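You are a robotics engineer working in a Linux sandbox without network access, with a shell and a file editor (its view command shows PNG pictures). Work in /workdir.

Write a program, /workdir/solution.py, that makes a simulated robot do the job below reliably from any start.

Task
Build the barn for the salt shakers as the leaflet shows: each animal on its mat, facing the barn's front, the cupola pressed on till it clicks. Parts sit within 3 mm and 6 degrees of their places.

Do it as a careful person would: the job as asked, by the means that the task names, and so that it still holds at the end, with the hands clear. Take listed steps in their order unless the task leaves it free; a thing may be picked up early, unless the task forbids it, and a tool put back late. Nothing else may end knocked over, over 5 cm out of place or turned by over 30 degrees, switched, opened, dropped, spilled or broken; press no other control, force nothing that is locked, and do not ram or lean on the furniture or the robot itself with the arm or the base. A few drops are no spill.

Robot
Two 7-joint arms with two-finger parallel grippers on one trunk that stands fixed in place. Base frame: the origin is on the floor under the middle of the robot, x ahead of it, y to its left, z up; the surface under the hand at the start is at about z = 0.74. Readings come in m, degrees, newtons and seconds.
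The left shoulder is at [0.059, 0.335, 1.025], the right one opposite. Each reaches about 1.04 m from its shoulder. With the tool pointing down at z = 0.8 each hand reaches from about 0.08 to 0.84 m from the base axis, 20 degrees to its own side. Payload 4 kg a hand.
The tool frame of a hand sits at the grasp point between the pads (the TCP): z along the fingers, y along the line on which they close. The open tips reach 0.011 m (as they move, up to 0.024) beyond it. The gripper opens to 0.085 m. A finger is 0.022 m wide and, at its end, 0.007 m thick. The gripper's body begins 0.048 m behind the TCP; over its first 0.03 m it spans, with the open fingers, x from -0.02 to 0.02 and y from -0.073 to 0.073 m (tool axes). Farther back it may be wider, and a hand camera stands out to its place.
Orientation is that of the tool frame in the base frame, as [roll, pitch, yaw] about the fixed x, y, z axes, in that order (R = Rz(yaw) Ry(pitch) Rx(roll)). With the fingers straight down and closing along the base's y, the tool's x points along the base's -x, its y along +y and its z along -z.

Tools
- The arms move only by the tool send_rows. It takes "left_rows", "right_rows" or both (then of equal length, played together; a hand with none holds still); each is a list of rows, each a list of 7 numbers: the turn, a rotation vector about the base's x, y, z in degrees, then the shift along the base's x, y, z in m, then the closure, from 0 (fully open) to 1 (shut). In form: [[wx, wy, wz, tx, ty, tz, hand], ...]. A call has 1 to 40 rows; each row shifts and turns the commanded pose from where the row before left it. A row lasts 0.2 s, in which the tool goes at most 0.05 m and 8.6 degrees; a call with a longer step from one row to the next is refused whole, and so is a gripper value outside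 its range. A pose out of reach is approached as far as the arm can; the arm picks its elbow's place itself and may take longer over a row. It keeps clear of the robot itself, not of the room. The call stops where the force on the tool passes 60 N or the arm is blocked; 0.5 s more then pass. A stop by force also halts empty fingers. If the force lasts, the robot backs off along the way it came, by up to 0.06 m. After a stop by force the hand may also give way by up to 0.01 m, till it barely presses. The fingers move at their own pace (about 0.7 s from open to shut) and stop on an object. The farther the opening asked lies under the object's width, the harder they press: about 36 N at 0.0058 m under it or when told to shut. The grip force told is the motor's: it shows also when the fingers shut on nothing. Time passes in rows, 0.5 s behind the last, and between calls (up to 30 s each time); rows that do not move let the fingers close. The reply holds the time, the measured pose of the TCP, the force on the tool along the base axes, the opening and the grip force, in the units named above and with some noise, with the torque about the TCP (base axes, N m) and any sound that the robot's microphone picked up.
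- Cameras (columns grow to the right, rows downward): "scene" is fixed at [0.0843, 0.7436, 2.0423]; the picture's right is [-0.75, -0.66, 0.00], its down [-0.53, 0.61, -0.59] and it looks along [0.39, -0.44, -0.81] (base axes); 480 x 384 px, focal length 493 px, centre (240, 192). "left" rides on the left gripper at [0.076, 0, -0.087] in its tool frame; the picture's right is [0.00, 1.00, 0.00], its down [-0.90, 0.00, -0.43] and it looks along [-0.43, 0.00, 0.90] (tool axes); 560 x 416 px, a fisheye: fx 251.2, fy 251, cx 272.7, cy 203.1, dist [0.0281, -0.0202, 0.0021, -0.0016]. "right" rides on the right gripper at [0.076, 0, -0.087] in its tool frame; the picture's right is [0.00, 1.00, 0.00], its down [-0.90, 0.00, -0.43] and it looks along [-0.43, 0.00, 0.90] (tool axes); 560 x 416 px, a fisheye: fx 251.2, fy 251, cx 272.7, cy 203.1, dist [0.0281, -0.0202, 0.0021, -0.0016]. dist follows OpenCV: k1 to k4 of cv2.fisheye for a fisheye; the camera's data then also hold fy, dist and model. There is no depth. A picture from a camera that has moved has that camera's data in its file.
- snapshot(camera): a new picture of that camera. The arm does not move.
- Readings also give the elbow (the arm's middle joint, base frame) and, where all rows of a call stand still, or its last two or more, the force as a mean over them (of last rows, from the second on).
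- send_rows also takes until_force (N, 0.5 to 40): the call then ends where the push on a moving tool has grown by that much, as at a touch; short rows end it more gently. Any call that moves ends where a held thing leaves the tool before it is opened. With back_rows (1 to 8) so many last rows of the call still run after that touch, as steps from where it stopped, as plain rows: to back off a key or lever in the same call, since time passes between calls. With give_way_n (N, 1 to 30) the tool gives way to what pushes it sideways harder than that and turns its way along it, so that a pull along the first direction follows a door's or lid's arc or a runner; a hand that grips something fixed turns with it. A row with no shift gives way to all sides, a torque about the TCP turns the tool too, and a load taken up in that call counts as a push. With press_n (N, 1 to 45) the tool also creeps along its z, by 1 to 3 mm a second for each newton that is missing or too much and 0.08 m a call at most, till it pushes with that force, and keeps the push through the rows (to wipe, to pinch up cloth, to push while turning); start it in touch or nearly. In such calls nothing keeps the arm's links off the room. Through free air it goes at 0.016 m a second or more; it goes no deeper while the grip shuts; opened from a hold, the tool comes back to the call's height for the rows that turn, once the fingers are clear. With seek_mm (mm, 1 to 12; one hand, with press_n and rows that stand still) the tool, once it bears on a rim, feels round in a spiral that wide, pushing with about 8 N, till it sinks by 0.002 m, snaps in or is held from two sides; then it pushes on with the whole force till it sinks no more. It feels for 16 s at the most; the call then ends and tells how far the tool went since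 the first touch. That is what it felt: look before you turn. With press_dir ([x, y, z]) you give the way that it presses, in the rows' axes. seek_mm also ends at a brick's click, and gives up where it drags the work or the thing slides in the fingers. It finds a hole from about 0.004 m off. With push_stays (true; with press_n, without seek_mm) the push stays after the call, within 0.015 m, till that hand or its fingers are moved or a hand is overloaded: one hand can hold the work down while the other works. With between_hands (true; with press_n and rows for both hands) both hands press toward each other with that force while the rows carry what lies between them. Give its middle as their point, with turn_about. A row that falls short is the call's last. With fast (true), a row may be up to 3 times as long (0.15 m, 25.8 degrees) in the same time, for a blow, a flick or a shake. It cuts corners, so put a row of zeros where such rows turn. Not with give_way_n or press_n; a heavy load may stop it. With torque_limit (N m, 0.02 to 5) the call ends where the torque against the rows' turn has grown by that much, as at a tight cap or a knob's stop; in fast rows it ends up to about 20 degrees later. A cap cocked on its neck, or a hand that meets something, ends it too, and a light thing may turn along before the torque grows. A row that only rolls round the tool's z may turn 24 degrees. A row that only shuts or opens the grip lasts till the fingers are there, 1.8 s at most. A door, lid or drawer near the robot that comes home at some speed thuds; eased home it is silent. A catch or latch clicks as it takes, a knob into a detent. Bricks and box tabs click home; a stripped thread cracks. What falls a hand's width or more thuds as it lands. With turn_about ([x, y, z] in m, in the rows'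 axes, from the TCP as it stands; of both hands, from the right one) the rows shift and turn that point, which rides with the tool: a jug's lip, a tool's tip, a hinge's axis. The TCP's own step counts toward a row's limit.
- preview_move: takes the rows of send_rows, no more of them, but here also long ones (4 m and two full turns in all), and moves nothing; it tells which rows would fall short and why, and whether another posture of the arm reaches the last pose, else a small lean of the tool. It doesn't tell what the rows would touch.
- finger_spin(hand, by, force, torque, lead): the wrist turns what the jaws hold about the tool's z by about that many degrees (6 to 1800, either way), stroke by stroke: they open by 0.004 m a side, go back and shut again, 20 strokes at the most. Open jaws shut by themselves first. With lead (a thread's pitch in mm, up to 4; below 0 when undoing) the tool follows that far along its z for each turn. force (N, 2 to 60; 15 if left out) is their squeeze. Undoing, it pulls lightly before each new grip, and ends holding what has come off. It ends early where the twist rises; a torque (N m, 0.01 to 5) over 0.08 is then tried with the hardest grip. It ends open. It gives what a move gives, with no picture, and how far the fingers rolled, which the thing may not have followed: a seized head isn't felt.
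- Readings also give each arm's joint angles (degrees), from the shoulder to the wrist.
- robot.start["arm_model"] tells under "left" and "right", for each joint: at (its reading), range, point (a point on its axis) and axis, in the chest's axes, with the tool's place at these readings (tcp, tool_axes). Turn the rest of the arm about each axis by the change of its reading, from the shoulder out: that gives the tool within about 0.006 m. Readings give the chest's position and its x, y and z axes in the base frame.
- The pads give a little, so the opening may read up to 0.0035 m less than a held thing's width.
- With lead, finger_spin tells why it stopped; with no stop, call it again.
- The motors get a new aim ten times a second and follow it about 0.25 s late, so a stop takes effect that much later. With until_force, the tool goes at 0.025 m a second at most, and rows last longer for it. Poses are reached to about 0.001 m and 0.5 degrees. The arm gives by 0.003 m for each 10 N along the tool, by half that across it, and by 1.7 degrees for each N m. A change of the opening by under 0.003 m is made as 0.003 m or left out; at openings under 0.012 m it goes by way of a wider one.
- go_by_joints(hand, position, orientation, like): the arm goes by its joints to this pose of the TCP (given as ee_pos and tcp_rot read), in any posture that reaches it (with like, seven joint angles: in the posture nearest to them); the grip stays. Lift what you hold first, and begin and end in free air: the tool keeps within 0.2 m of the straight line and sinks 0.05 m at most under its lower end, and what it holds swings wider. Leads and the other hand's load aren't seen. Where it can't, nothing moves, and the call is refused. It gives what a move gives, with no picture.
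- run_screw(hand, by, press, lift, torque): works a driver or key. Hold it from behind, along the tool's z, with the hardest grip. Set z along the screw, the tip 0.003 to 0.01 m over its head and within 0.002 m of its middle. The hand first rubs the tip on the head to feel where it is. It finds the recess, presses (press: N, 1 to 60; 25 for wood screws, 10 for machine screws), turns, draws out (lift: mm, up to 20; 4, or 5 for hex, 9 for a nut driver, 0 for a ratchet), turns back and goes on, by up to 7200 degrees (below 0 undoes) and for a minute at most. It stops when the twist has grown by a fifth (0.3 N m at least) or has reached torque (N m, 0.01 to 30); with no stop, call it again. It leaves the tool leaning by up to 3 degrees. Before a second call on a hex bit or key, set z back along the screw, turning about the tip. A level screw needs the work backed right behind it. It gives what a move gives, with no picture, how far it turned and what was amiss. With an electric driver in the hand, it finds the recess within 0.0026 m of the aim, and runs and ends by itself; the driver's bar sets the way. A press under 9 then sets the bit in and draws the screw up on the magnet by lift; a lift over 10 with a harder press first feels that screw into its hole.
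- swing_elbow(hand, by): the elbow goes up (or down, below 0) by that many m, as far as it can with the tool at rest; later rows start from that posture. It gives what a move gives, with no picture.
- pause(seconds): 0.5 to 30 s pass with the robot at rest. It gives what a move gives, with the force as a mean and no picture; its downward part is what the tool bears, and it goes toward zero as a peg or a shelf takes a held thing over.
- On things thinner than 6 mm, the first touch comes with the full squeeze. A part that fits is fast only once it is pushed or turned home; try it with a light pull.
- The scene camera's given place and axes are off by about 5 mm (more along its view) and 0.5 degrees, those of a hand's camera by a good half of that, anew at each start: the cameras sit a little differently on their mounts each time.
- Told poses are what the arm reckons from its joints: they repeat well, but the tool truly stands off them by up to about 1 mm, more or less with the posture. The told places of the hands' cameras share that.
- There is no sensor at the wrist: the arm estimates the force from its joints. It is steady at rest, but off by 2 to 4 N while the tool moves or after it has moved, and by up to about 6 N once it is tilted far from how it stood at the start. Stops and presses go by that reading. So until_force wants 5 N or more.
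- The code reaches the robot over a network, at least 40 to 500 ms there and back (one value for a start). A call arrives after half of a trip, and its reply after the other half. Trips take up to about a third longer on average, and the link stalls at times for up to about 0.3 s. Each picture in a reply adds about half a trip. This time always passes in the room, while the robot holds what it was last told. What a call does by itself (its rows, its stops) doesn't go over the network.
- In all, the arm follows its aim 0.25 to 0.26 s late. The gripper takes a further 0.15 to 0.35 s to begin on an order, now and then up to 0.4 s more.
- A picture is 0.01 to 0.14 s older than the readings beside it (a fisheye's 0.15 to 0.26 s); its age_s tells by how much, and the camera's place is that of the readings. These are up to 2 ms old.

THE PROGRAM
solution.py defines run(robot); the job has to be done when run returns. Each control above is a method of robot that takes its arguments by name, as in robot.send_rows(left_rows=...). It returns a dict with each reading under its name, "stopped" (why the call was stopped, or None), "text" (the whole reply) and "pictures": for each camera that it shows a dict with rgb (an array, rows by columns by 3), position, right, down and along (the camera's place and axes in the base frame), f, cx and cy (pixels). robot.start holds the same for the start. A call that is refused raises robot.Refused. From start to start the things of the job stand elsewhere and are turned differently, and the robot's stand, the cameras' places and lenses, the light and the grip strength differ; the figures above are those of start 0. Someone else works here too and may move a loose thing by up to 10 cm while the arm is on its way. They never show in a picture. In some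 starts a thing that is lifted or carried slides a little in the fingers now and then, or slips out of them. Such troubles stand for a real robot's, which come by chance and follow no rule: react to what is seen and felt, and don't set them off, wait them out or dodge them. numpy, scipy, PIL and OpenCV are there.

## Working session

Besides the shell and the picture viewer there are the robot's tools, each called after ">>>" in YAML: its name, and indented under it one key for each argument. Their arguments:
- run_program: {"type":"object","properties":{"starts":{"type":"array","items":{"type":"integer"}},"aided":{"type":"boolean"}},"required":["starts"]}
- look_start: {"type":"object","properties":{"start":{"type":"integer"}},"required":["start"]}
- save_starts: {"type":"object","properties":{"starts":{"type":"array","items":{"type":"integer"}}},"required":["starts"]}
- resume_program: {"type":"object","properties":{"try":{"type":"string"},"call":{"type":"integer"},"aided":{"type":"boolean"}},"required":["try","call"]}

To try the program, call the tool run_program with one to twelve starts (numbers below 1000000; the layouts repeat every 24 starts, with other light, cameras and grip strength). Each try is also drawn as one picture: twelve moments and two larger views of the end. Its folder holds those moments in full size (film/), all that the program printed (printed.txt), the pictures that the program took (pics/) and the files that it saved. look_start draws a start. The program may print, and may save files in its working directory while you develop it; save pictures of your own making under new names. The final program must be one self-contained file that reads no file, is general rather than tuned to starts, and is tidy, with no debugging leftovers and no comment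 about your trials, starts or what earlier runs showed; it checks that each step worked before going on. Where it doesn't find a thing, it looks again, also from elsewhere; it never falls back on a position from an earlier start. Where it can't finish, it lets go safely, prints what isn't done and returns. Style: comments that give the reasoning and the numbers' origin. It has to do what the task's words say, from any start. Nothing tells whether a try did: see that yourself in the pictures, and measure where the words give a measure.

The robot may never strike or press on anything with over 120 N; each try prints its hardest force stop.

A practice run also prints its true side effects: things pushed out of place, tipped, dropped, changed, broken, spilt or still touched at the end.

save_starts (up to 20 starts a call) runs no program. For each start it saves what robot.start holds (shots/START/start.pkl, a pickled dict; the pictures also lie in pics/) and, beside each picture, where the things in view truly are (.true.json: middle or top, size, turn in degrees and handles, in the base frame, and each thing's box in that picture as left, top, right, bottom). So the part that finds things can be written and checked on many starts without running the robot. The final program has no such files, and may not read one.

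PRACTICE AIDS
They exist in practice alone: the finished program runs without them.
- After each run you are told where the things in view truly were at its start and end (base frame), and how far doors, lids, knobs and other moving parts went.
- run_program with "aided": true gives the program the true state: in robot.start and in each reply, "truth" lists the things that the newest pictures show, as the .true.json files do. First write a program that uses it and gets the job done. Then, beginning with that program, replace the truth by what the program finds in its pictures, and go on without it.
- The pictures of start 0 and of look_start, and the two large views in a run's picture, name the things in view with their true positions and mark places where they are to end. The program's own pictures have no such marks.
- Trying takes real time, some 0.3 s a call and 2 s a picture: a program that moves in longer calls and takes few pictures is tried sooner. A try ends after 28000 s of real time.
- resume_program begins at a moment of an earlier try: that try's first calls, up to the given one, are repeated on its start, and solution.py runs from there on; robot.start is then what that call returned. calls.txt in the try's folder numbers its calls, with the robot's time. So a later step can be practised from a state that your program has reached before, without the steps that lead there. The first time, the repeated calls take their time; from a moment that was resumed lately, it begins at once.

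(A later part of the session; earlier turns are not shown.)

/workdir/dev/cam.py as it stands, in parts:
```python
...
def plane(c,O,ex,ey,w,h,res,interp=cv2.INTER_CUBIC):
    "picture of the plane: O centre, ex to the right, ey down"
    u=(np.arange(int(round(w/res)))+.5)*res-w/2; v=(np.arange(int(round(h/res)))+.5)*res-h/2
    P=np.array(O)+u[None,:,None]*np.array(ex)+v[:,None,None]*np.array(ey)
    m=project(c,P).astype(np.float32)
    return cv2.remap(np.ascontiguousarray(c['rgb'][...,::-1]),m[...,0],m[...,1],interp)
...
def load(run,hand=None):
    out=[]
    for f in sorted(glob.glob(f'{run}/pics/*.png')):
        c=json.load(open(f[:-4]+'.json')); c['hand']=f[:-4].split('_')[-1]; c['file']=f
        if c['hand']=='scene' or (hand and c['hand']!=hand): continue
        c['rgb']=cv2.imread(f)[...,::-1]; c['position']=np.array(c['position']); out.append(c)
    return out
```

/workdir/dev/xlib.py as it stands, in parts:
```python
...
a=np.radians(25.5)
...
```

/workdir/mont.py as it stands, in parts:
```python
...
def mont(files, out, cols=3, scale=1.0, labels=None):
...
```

View /workdir/v/a.png

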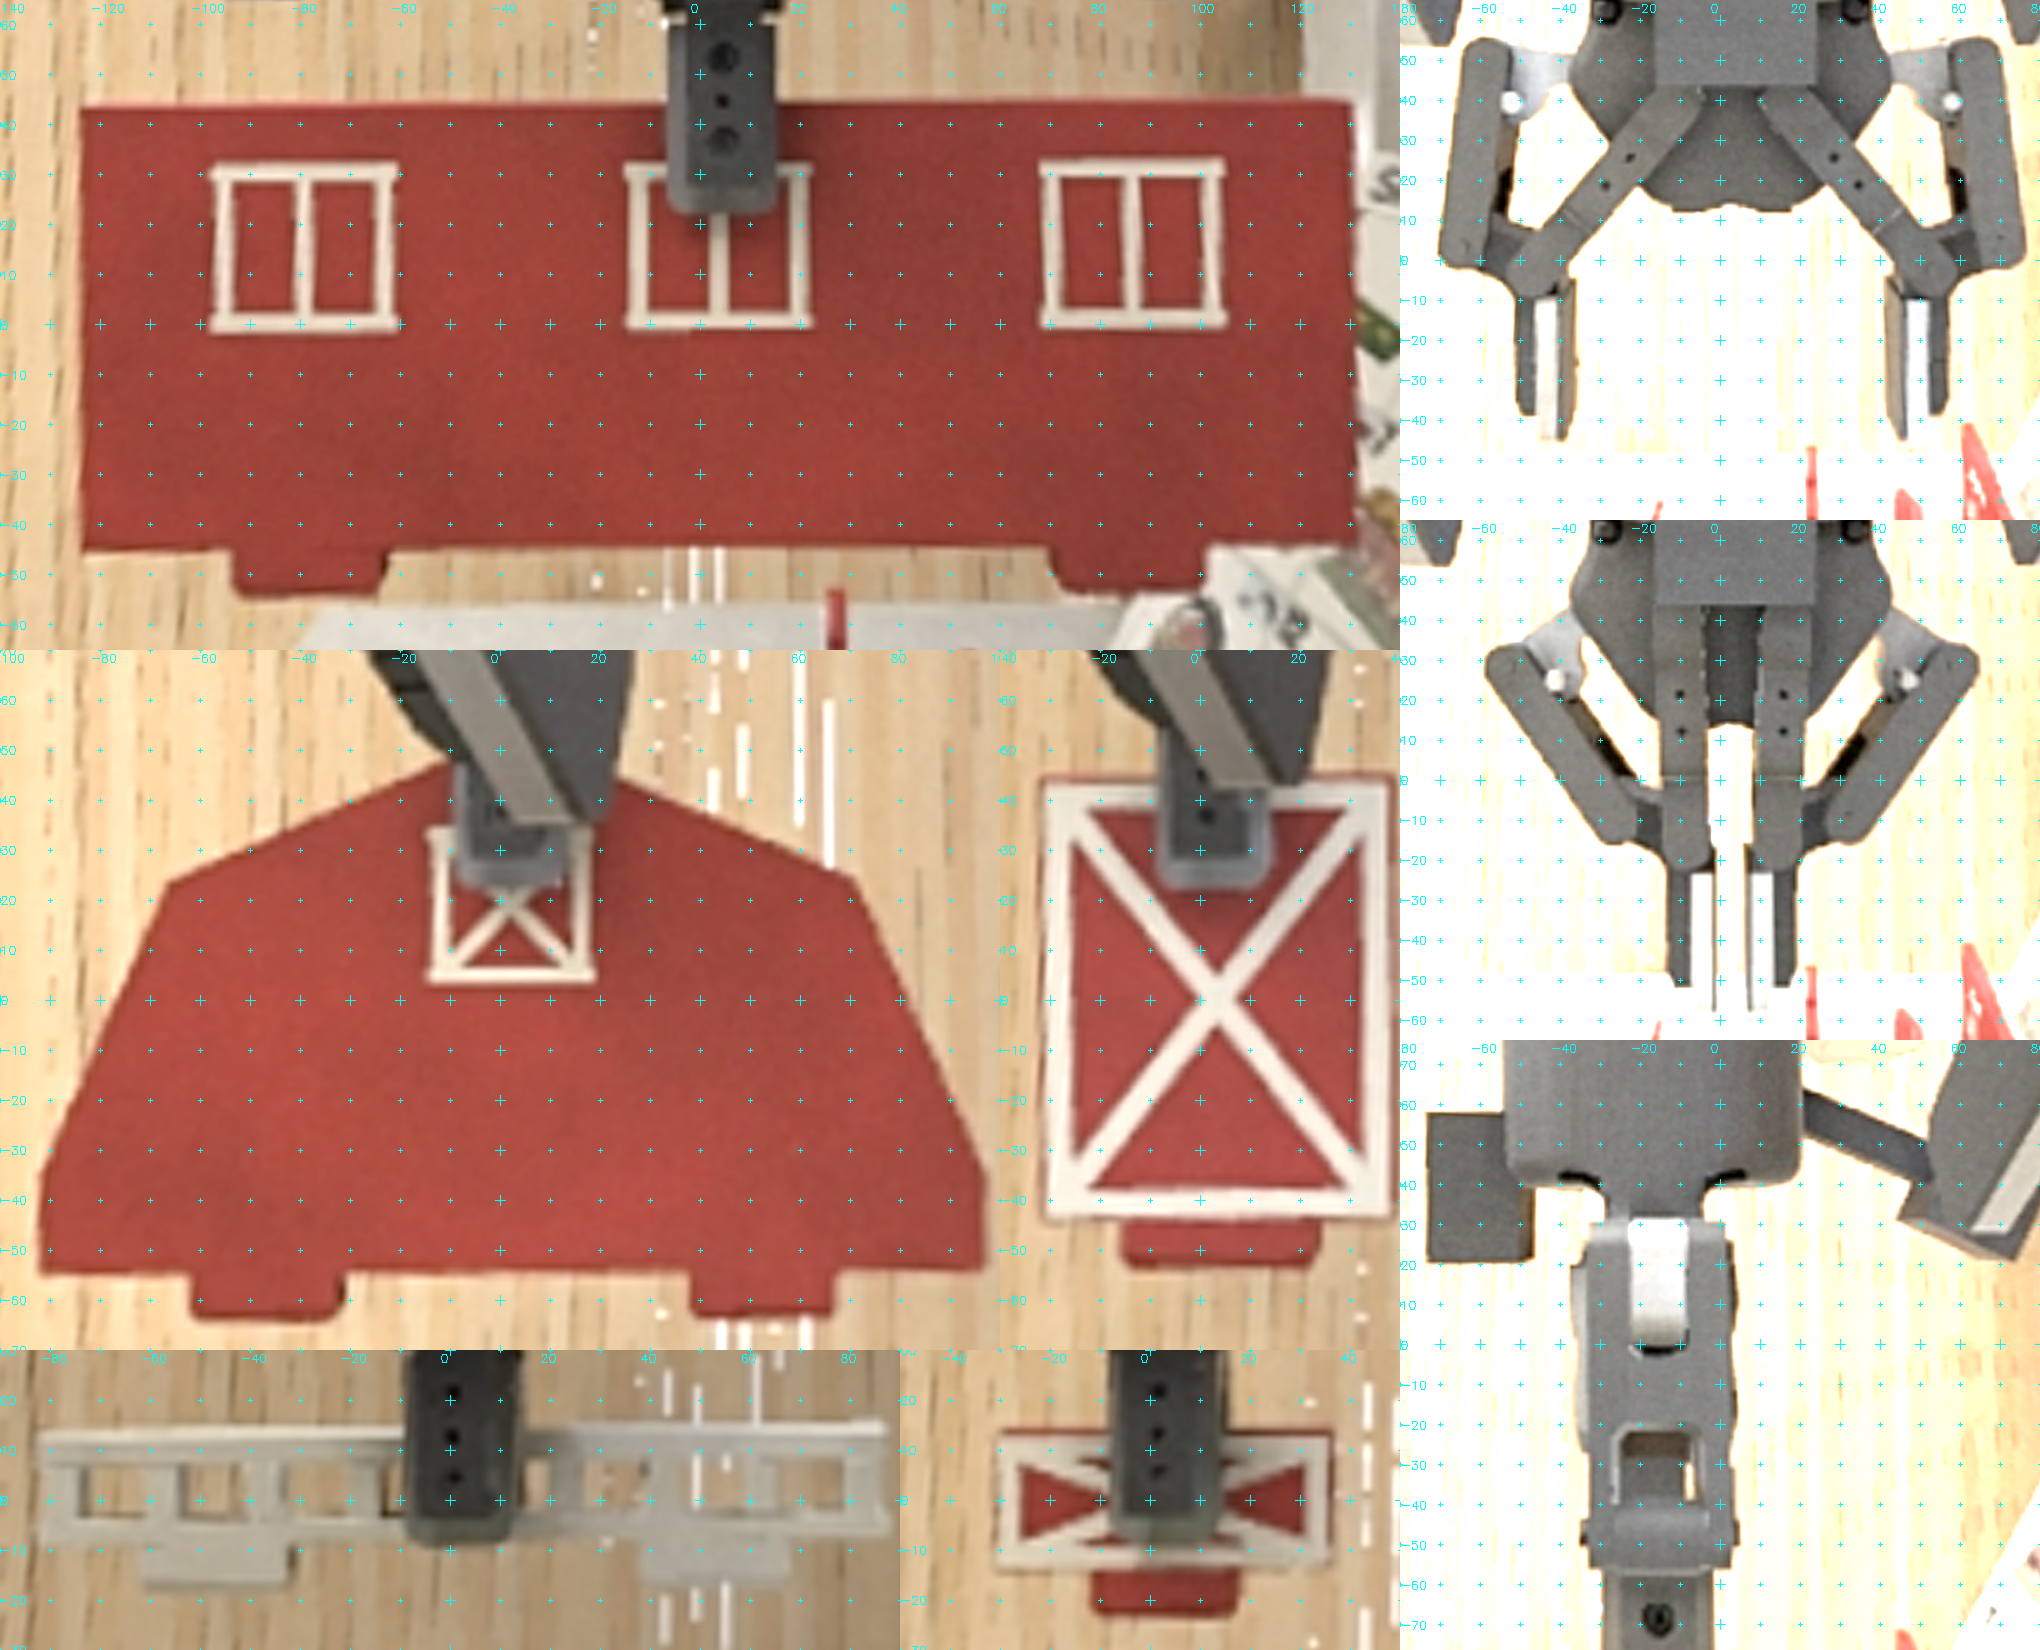

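```bash
cd /workdir && ls && ls dev runs && cat dev/xlib.py && cat dev/cam.py
```

```text
dev
mont.py
pics
runs
shots
solution.py
start0
t.py
v
dev:
c15l.npy
cam.py
x1.py
x2.py
x3.py
x4.py
xlib.py

runs:
002_start1
004_start0
005_start15
006_start15
007_start15
007_start39
import numpy as np, cv2, pickle, json
from scipy.spatial.transform import Rotation as Rot
CAM_P=np.array([0.076,0,-0.087]); 
a=np.radians(25.5)
CAM_R=np.array([[0,1,0],[-np.cos(a),0,-np.sin(a)],[-np.sin(a),0,np.cos(a)]]).T
class X:
    def __init__(s,robot):
        s.r=robot; s.last=robot.start; s.grip={'left':0.,'right':0.}; s.n=0; s.log=[]
    def pose(s,h):
        return np.array(s.last[h+'_ee_pos']), Rot.from_euler('xyz',s.last[h+'_tcp_rot'],degrees=True).as_matrix()
    def send(s,h,rows,**kw):
        s.last=s.r.send_rows(**{h+'_rows':[list(map(float,x)) for x in rows]},**kw)
        if s.last['stopped']: print('STOPPED',s.last['stopped'])
        return s.last
    def move(s,h,p,R=None,step=0.04,ang=8,**kw):
        p0,R0=s.pose(h)
        if R is None: R=R0
        w=Rot.from_matrix(R@R0.T).as_rotvec(degrees=True); d=np.array(p)-p0
        n=int(max(1,np.ceil(np.linalg.norm(d)/step),np.ceil(np.linalg.norm(w)/ang)))
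        rows=[[*(w/n),*(d/n),s.grip[h]]]*n
        while rows:
            s.send(h,rows[:40],**kw); rows=rows[40:]
            if s.last['stopped']: break
        p1,R1=s.pose(h)
        print(h,'err mm',np.round((p1-p)*1e3,1),'deg',np.round(Rot.from_matrix(R1@R.T).as_rotvec(degrees=True),2),'q',s.last[h+'_joint angles'],'F',s.last[h+'_ft_force'],'t',s.last['time'])
        return s.last
    def hand(s,h,g):
        s.grip[h]=g; s.send(h,[[0,0,0,0,0,0,g]])
        print(h,'grip',g,s.last[h+'_width'],s.last[h+'_finger_force'],s.last['time'])
    def snap(s,h,tag=''):
        s.r.pause(seconds=0.5)
        r=s.r.snapshot(camera=h)
        d=dict(r['pictures'][h]); d['tag']=tag; d['hand']=h
        d['pose']=s.pose(h); d['width']=s.last[h+'_width']; d['truth']=r.get('truth')
        s.log.append(d); pickle.dump(s.log,open('shots.pkl','wb'))
        return d
    def look(s,h,target,along,dist,down,tag=''):
        along=np.array(along,float); along/=np.linalg.norm(along)
        down=np.array(down,float); down-=along*(down@along); down/=np.linalg.norm(down)
        Rc=np.array([np.cross(down,along),down,along]).T
        R=Rc@CAM_R.T
        p=np.array(target)-along*dist-R@CAM_P
        s.move(h,p,R); return s.snap(h,tag)
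def down(yaw):
    "yaw 0: camera on the robot's side, closing along y"
    return Rot.from_euler('xyz',[180,0,180+yaw],degrees=True).as_matrix()
def ori(yaw,lean=0,side=0):
    return (Rot.from_euler('z',yaw,degrees=True)*Rot.from_euler('y',-lean,degrees=True)*Rot.from_euler('x',side,degrees=True)).as_matrix()@down(0)
class Y(X):
    def __init__(s,robot):
        super().__init__(robot); s.cmd={}; s.v=False; s.ang={'left':np.zeros(3),'right':np.zeros(3)}
    def go(s,h,p,yaw=None,lean=0,side=0,about=None,step=0.04,rest=0,**kw):
        "about: interpolate the offset from this point in the yawed frame"
        p0,R0=s.cmd.get(h) or s.pose(h); a0=s.ang[h]; a1=np.array([a0[0] if yaw is None else yaw,lean,side],float); p=np.array(p,float)
        n=int(max(1,np.ceil(np.linalg.norm(p-p0)/step),np.ceil(np.linalg.norm(a1-a0)/7.5)))
        rows=[];pp,Rp=p0,R0
        for i in range(1,n+1):
            t=i/n; a=a0+(a1-a0)*t; R=ori(*a); q=p0+(p-p0)*t
            if about is not None:
                Z=lambda y:Rot.from_euler('z',y,degrees=True).as_matrix()
                q=about+Z(a[0])@((1-t)*Z(-a0[0])@(p0-about)+t*Z(-a1[0])@(p-about))
            rows.append([*Rot.from_matrix(R@Rp.T).as_rotvec(degrees=True),*(q-pp),s.grip[h]]); pp,Rp=q,R
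        rows+=[[0,0,0,0,0,0,s.grip[h]]]*rest
        while rows:
            s.send(h,rows[:40],**kw); rows=rows[40:]
            if s.last['stopped']: break
        s.ang[h]=a1; s.cmd[h]=None if s.last['stopped'] else (pp,Rp)
        p1,R1=s.pose(h)
        if np.linalg.norm(p1-p)>0.003: s.cmd[h]=None
        if s.v or np.linalg.norm(p1-p)>0.0015: print(h,np.round(p,3),a1,'err',np.round((p1-p)*1e3,1),np.round(Rot.from_matrix(R1@Rp.T).as_rotvec(degrees=True),1),'q',s.last[h+'_joint angles'],'F',s.last[h+'_ft_force'],'t',s.last['time'])
    def view(s,h,T,yaw,lean,dist,off=0,tag='',orbit=True):
        "target off degrees above the optical axis (away from the fingers)"
        R=ori(yaw,lean); T=np.array(T,float)
        d=R@CAM_R@np.array([0,-np.sin(np.radians(off)),np.cos(np.radians(off))])
        s.go(h,T-d*dist-R@CAM_P,yaw,lean,about=T if orbit else None,rest=2); return s.snap(h,tag)
    def snap(s,h,tag=''):
        r=s.r.snapshot(camera=h); r=s.r.snapshot(camera=h) if False else r
        if h+'_ee_pos' in r: s.last=r
        d=dict(r['pictures'][h]); d['tag']=tag; d['hand']=h
        d['pose']=s.pose(h); d['width']=s.last[h+'_width']; d['truth']=r.get('truth'); d['q']=s.last[h+'_joint angles']
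        s.log.append(d)
        return d
    def save(s): pickle.dump(s.log,open('shots.pkl','wb'))
import numpy as np, cv2, pickle
def project(c,P):
    P=np.asarray(P,float)
    R=np.array([c['right'],c['down'],c['along']])
    X=(P-np.array(c['position']))@R.T
    if 'dist' not in c:
        return np.stack([c['f']*X[...,0]/X[...,2]+c['cx'],c['f']*X[...,1]/X[...,2]+c['cy']],-1)
    r=np.hypot(X[...,0],X[...,1])+1e-12
    t=np.arctan2(r,X[...,2]); k=c['dist']; t2=t*t
    td=t*(1+t2*(k[0]+t2*(k[1]+t2*(k[2]+t2*k[3]))))
    return np.stack([c['f']*td*X[...,0]/r+c['cx'],c['fy']*td*X[...,1]/r+c['cy']],-1)
def ray(c,uv):
    uv=np.asarray(uv,float)
    x=(uv[...,0]-c['cx'])/c['f']; y=(uv[...,1]-c['cy'])/c['fy']; td=np.hypot(x,y)+1e-12; t=td.copy(); k=c['dist']
    for _ in range(8):
        t2=t*t; t=td/(1+t2*(k[0]+t2*(k[1]+t2*(k[2]+t2*k[3]))))
    d=np.stack([np.sin(t)*x/td,np.sin(t)*y/td,np.cos(t)],-1)
    return d@np.array([c['right'],c['down'],c['along']])
def plane(c,O,ex,ey,w,h,res,interp=cv2.INTER_CUBIC):
    "picture of the plane: O centre, ex to the right, ey down"
    u=(np.arange(int(round(w/res)))+.5)*res-w/2; v=(np.arange(int(round(h/res)))+.5)*res-h/2
    P=np.array(O)+u[None,:,None]*np.array(ex)+v[:,None,None]*np.array(ey)
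    m=project(c,P).astype(np.float32)
    return cv2.remap(np.ascontiguousarray(c['rgb'][...,::-1]),m[...,0],m[...,1],interp)
from scipy.spatial.transform import Rotation as Rot
def corrected(c,d):
    "d: 3 shift (m) + 3 turn (rad) in the camera's axes"
    R=np.array([c['right'],c['down'],c['along']]).T
    U,_,V=np.linalg.svd(R); R=U@V
    o=dict(c); o['position']=np.array(c['position'])+R@d[:3]; R=R@Rot.from_rotvec(d[3:6]).as_matrix()
    o['right'],o['down'],o['along']=R.T; return o
def Rz(a): return Rot.from_euler('z',a,degrees=True).as_matrix()
def hit(c,uv,z):
    d=ray(c,uv); p=np.array(c['position']); return p+d*((z-p[2])/d[...,2])[...,None]
def gridded(c,O,ex,ey,w,h,res,step=0.01,gain=1.0):
    "ey is the picture's up; ticks in mm about O"
    im=plane(c,O,ex,-np.array(ey),w,h,res); im=np.clip(255*(im/255.*gain)**0.8,0,255).astype(np.uint8); H,W=im.shape[:2]
    for i in range(-int(w/2/step),int(w/2/step)+1):
        u=int(round(W/2+i*step/res-.5))
        for j in range(-int(h/2/step),int(h/2/step)+1):
            v=int(round(H/2-j*step/res-.5)); cv2.drawMarker(im,(u,v),(255,255,0),cv2.MARKER_CROSS,5 if (i and j) else 11,1)
        if i%2==0: cv2.putText(im,str(int(round(i*step*1e3))),(u-10,12),0,0.4,(255,255,0),1)
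    for j in range(-int(h/2/step),int(h/2/step)+1):
        cv2.putText(im,str(int(round(j*step*1e3))),(0,int(H/2-j*step/res)+4),0,0.4,(255,255,0),1)
    return im
import glob, json
def load(run,hand=None):
    out=[]
    for f in sorted(glob.glob(f'{run}/pics/*.png')):
        c=json.load(open(f[:-4]+'.json')); c['hand']=f[:-4].split('_')[-1]; c['file']=f
        if c['hand']=='scene' or (hand and c['hand']!=hand): continue
        c['rgb']=cv2.imread(f)[...,::-1]; c['position']=np.array(c['position']); out.append(c)
    return out
```

```bash
cd /workdir && ls v | head -100; cat mont.py; ls shots/0 shots/0/pics; python3 -c "
import json;d=json.load(open([f for f in __import__('glob').glob('shots/0/pics/*left*.true.json')][0]));print(json.dumps(d)[:3000])"
```

```text
a.png
b.png
c.png
d.png
e.png
import sys, cv2, numpy as np
def mont(files, out, cols=3, scale=1.0, labels=None):
    ims=[cv2.imread(f) if isinstance(f,str) else f for f in files]
    h=max(i.shape[0] for i in ims); w=max(i.shape[1] for i in ims)
    rows=(len(ims)+cols-1)//cols
    M=np.zeros((rows*h,cols*w,3),np.uint8)
    for k,i in enumerate(ims):
        i=i.copy()
        if labels: cv2.putText(i,str(labels[k]),(4,16),0,0.5,(0,255,255),1)
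        M[k//cols*h:k//cols*h+i.shape[0],k%cols*w:k%cols*w+i.shape[1]]=i
    if scale!=1: M=cv2.resize(M,None,fx=scale,fy=scale,interpolation=cv2.INTER_CUBIC if scale>1 else cv2.INTER_AREA)
    cv2.imwrite(out,M)
if __name__=='__main__':
    mont(sys.argv[4:],sys.argv[1],int(sys.argv[2]),float(sys.argv[3]),[f.split('/')[-1] if 'shots' not in f else f.split('/')[1] for f in sys.argv[4:]])
shots/0:
pics
start.pkl

shots/0/pics:
000_left.json
000_left.png
000_left.true.json
000_right.json
000_right.png
000_right.true.json
000_scene.json
000_scene.png
000_scene.true.json
{"time_s": 0.0, "things": [{"name": "barn base", "centre": [0.679, -0.002, 0.75], "size": [0.296, 0.132, 0.02], "yaw": 152.0, "tilt": 0, "foot_top_z": [0.74, 0.76], "box": [107, 162, 206, 301]}, {"name": "back wall", "centre": [0.674, 0.39, 0.796], "size": [0.257, 0.008, 0.099], "yaw": -86.0, "tilt": 0, "foot_top_z": [0.746, 0.845], "box": [285, 238, 441, 293]}, {"name": "end wall", "centre": [0.571, 0.437, 0.8], "size": [0.072, 0.008, 0.109], "yaw": -86.0, "tilt": 0, "foot_top_z": [0.746, 0.855], "box": [371, 193, 436, 231]}, {"name": "end wall", "centre": [0.579, 0.327, 0.8], "size": [0.072, 0.008, 0.109], "yaw": -86.0, "tilt": 0, "foot_top_z": [0.746, 0.855], "box": [305, 198, 368, 238]}, {"name": "stall divider", "centre": [0.521, 0.433, 0.776], "size": [0.072, 0.008, 0.06], "yaw": -86.0, "tilt": 0, "foot_top_z": [0.746, 0.806], "box": [373, 164, 428, 185]}, {"name": "stall divider", "centre": [0.529, 0.324, 0.776], "size": [0.072, 0.008, 0.06], "yaw": -86.0, "tilt": 0, "foot_top_z": [0.746, 0.806], "box": [305, 167, 361, 188]}, {"name": "stall gate", "centre": [0.468, 0.472, 0.765], "size": [0.068, 0.006, 0.038], "yaw": -86.0, "tilt": 0, "foot_top_z": [0.746, 0.784], "box": [401, 134, 446, 148]}, {"name":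 "stall gate", "centre": [0.475, 0.375, 0.765], "size": [0.068, 0.006, 0.038], "yaw": -86.0, "tilt": 0, "foot_top_z": [0.746, 0.784], "box": [342, 134, 392, 148]}, {"name": "stall gate", "centre": [0.483, 0.277, 0.765], "size": [0.068, 0.006, 0.038], "yaw": -86.0, "tilt": 0, "foot_top_z": [0.746, 0.784], "box": [275, 137, 326, 150]}, {"name": "barn gable", "centre": [0.625, 0.386, 0.805], "size": [0.19, 0.006, 0.119], "yaw": -86.0, "tilt": 0, "foot_top_z": [0.746, 0.865], "box": [303, 221, 414, 267]}, {"name": "loft rail", "centre": [0.425, 0.371, 0.762], "size": [0.17, 0.006, 0.032], "yaw": -86.0, "tilt": 0, "foot_top_z": [0.746, 0.778], "box": [305, 95, 423, 120]}, {"name": "loft floor", "centre": [0.532, -0.29, 0.76], "size": [0.276, 0.102, 0.04], "yaw": 83.0, "tilt": 0, "foot_top_z": [0.74, 0.78], "box": [-1, 141, 83, 209]}, {"name": "barn roof", "centre": [0.811, -0.313, 0.819], "size": [0.228, 0.094, 0.159], "yaw": 100.0, "tilt": 0, "foot_top_z": [0.74, 0.899], "box": [21, 253, 112, 344]}, {"name": "weather vane", "centre": [0.679, 0.168, 0.745], "size": [0.052, 0.012, 0.041], "yaw": -178.0, "tilt": 100, "foot_top_z": [0.735, 0.755], "box": [222, 236, 246, 260]}, {"name": "farm cow shaker", "centre": [0.539, 0.167, 0.77], "size": [0.029, 0.047, 0.06], "yaw": -115.0, "tilt": 0, "foot_top_z": [0.74, 0.8], "box": [212, 166, 236, 195]}, {"name": "farm pig shaker", "centre": [0.463, 0.053, 0.759], "size": [0.029, 0.047, 0.039], "yaw": -105.0, "tilt": 0, "foot_top_z": [0.74, 0.779], "box": [136, 117, 163, 152]}]}
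```

View /workdir/start0/pics/000_scene.png

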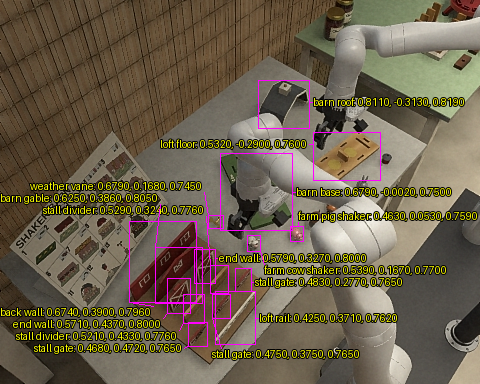

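```bash
cd /workdir && cat > t.py <<'E'
import pickle,cv2,numpy as np
from mont import mont
L=pickle.load(open('runs/004_start0/shots.pkl','rb'))
print(len(L),[ (l['tag'],l['hand']) for l in L])
mont([l['rgb'][...,::-1].copy() for l in L[:6]],'v/a.png',3,1.0)
L=pickle.load(open('runs/005_start15/shots.pkl','rb'))
mont([L[i]['rgb'][...,::-1].copy() for i in (0,3,14,20,35,45,48,51,54)],'v/b.png',3,1.0,[0,3,14,20,35,45,48,51,54])
E
python3 t.py
```

```text
16 [('all', 'left'), ('0.1_0.72', 'left'), ('0.3_0.72', 'left'), ('0.5_0.72', 'left'), ('0.7_0.72', 'left'), ('0.9_0.72', 'left'), ('0.9_0.44', 'left'), ('0.7_0.44', 'left'), ('0.5_0.44', 'left'), ('0.3_0.44', 'left'), ('0.1_0.44', 'left'), ('0.1_low', 'left'), ('0.3_low', 'left'), ('0.5_low', 'left'), ('0.7_low', 'left'), ('0.9_low', 'left')]
```

View /workdir/v/a.png

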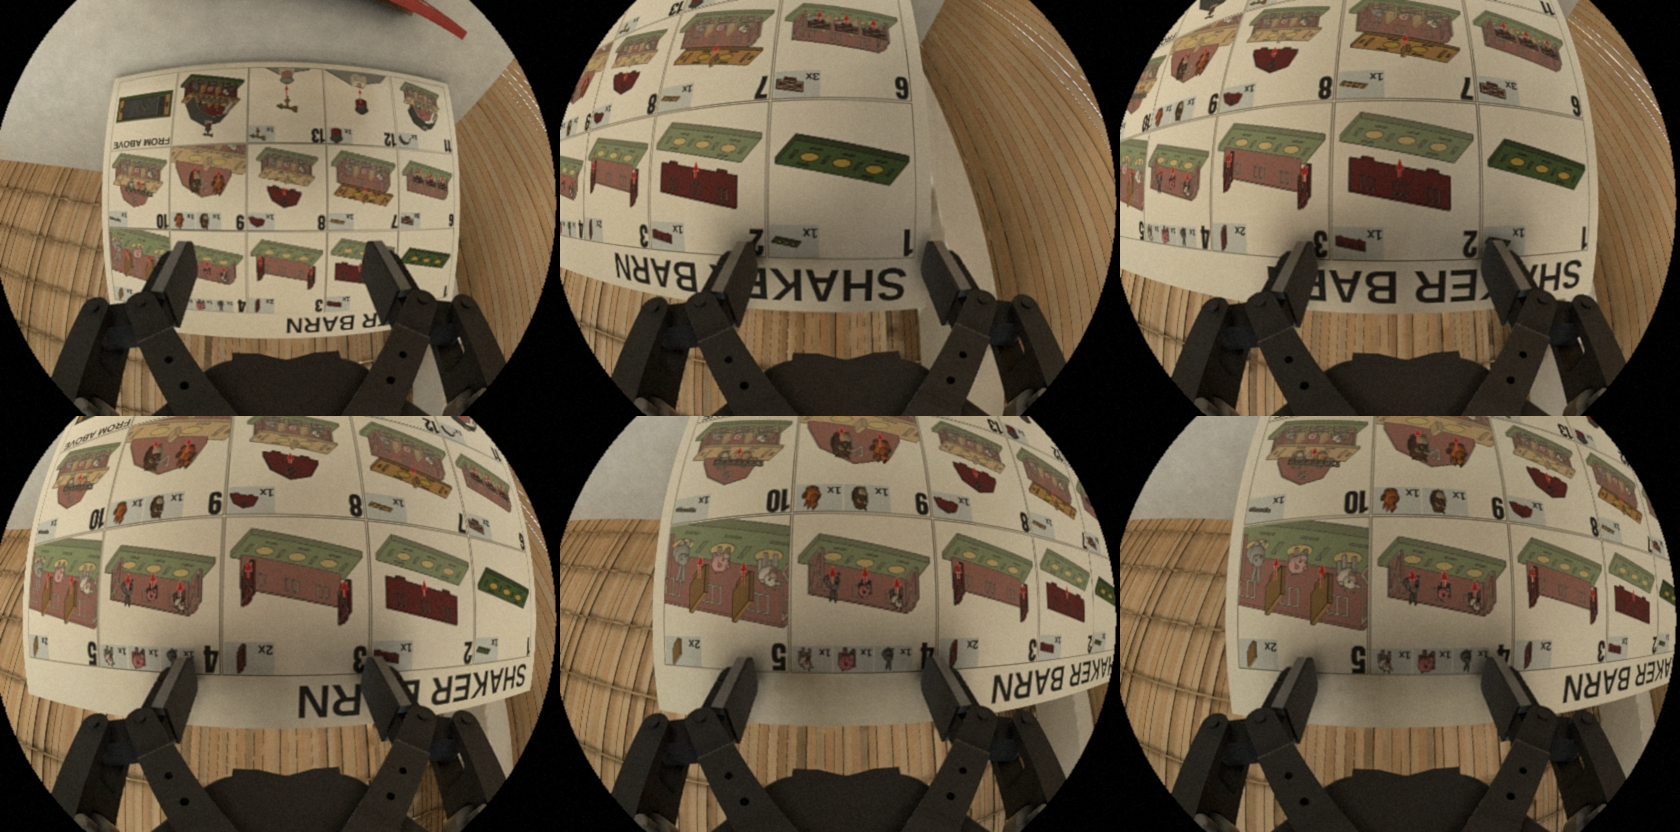

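View /workdir/v/b.png

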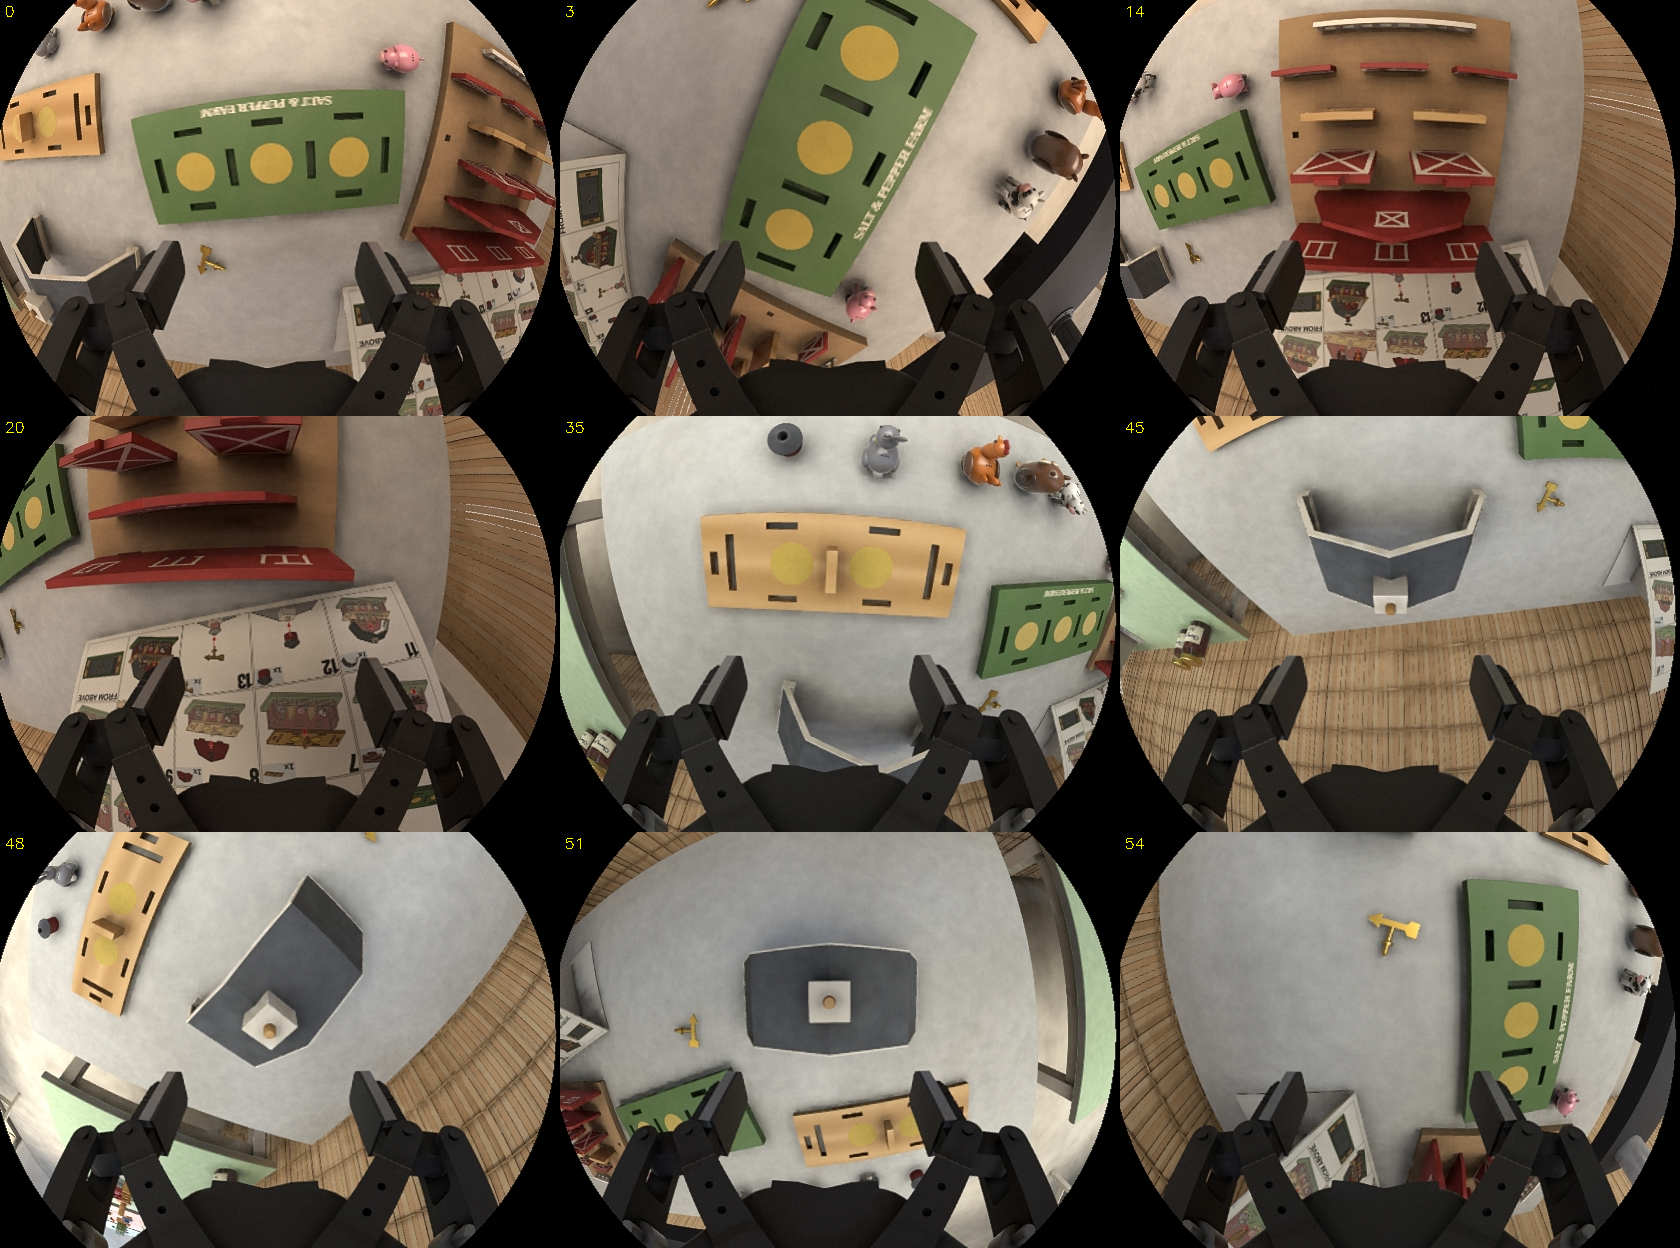

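```bash
cd /workdir && cat > t.py <<'E'
import pickle,cv2,numpy as np,sys
sys.path.insert(0,'dev')
from cam import *
from mont import mont
L=pickle.load(open('runs/006_start15/shots.pkl','rb'))
ims=[];lab=[]
for k in range(6):
    for j in (2,3,4,5,6,7,8,9):
        c=L[k*10+j]
        T=np.array([0.5645,-0.0448,0.785])
        d=T-np.array(c['position']); d/=np.linalg.norm(d)
        ex=np.cross(d,[0,0,1.]); 
        if np.linalg.norm(ex)<0.1: ex=np.array(c['right'])
        ex/=np.linalg.norm(ex); ey=np.cross(d,ex)
        ims.append(plane(c,T,ex,ey,0.1,0.1,0.0005)); lab.append(k*10+j)
mont(ims,'v/a.png',8,1.0,lab)
mont([L[i]['rgb'][...,::-1].copy() for i in (0,1,2,10,11,12,20,21,22)],'v/b.png',3,1.0,[0,1,2,10,11,12,20,21,22])
E
python3 t.py; cat dev/x3.py
```

```text
def run(robot):
    x=Y(robot)
    x.go('left',[0.5,0.4,1.05],0)
    h='right'
    for p,yaw in (([0.5,-0.1,0.95],-30),([0.45,-0.25,0.9],-90),([0.45,-0.25,0.897],-90),([0.4505,-0.25,0.897],-90)):
        x.go(h,p,yaw); o=[np.round((x.pose(h)[0]-p)*1e3,1).tolist()]
        for k in range(3):
            x.last=robot.pause(seconds=0.5); o.append(np.round((x.pose(h)[0]-p)*1e3,1).tolist())
        print(o,x.last['right_tcp_rot'],x.last['time'])
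    print(list(robot.snapshot(camera=h).keys()))
    M=np.array([0.5645,-0.045,0.76])
    for name,p,zg in (('cow',[0.38,-0.107],0.775),('owl',[0.371,-0.172],0.775),('hen',[0.375,-0.246],0.77),('rabbit',[0.376,-0.347],0.768),('cupola',[0.367,-0.431],0.77),('pig',[0.445,0.085],0.769)):
        yaw=-90 if name!='pig' else -84
        x.go(h,[*p,0.87],yaw,rest=2); x.snap(h,name+'_pre')
        if name=='pig': x.hand(h,0.3)
        x.go(h,[*p,zg],yaw,step=0.025); x.hand(h,1)
        x.go(h,[*p,0.88],yaw); x.go(h,[*M[:2],0.88],yaw,rest=2); x.snap(h,name+'_held')
        x.go(h,[*M[:2],zg+0.024],yaw); x.go(h,[*M[:2],zg+0.0203],yaw,step=.002); x.hand(h,0); x.go(h,[*M[:2],0.9],yaw)
        T=M+[0,0,0.03 if name!='cupola' else 0.02]
        x.view(h,T,-90,0,0.135,20,name)
        for yw in (-150,-210,-270): x.view(h,T,yw,0,0.16,2,name)
        x.view(h,T,-300,42,0.145,10,name)
        x.go(h,[*M[:2],0.9],-30)
        x.view(h,T,-50,25,0.145,10,name)
        x.view(h,T,-10,45,0.14,12,name)
        x.view(h,T,20,20,0.145,8,name)
        x.go(h,[*M[:2],0.9],yaw)
        x.go(h,[*M[:2],zg+0.02],yaw,step=0.025); x.hand(h,1); x.go(h,[*M[:2],0.88],yaw)
        x.go(h,[*p,0.88],yaw); x.go(h,[*p,zg+0.004],yaw); x.go(h,[*p,zg+0.0005],yaw,step=.002); x.hand(h,0.3 if name=='pig' else 0); x.go(h,[*p,0.88],yaw)
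        x.save()
```

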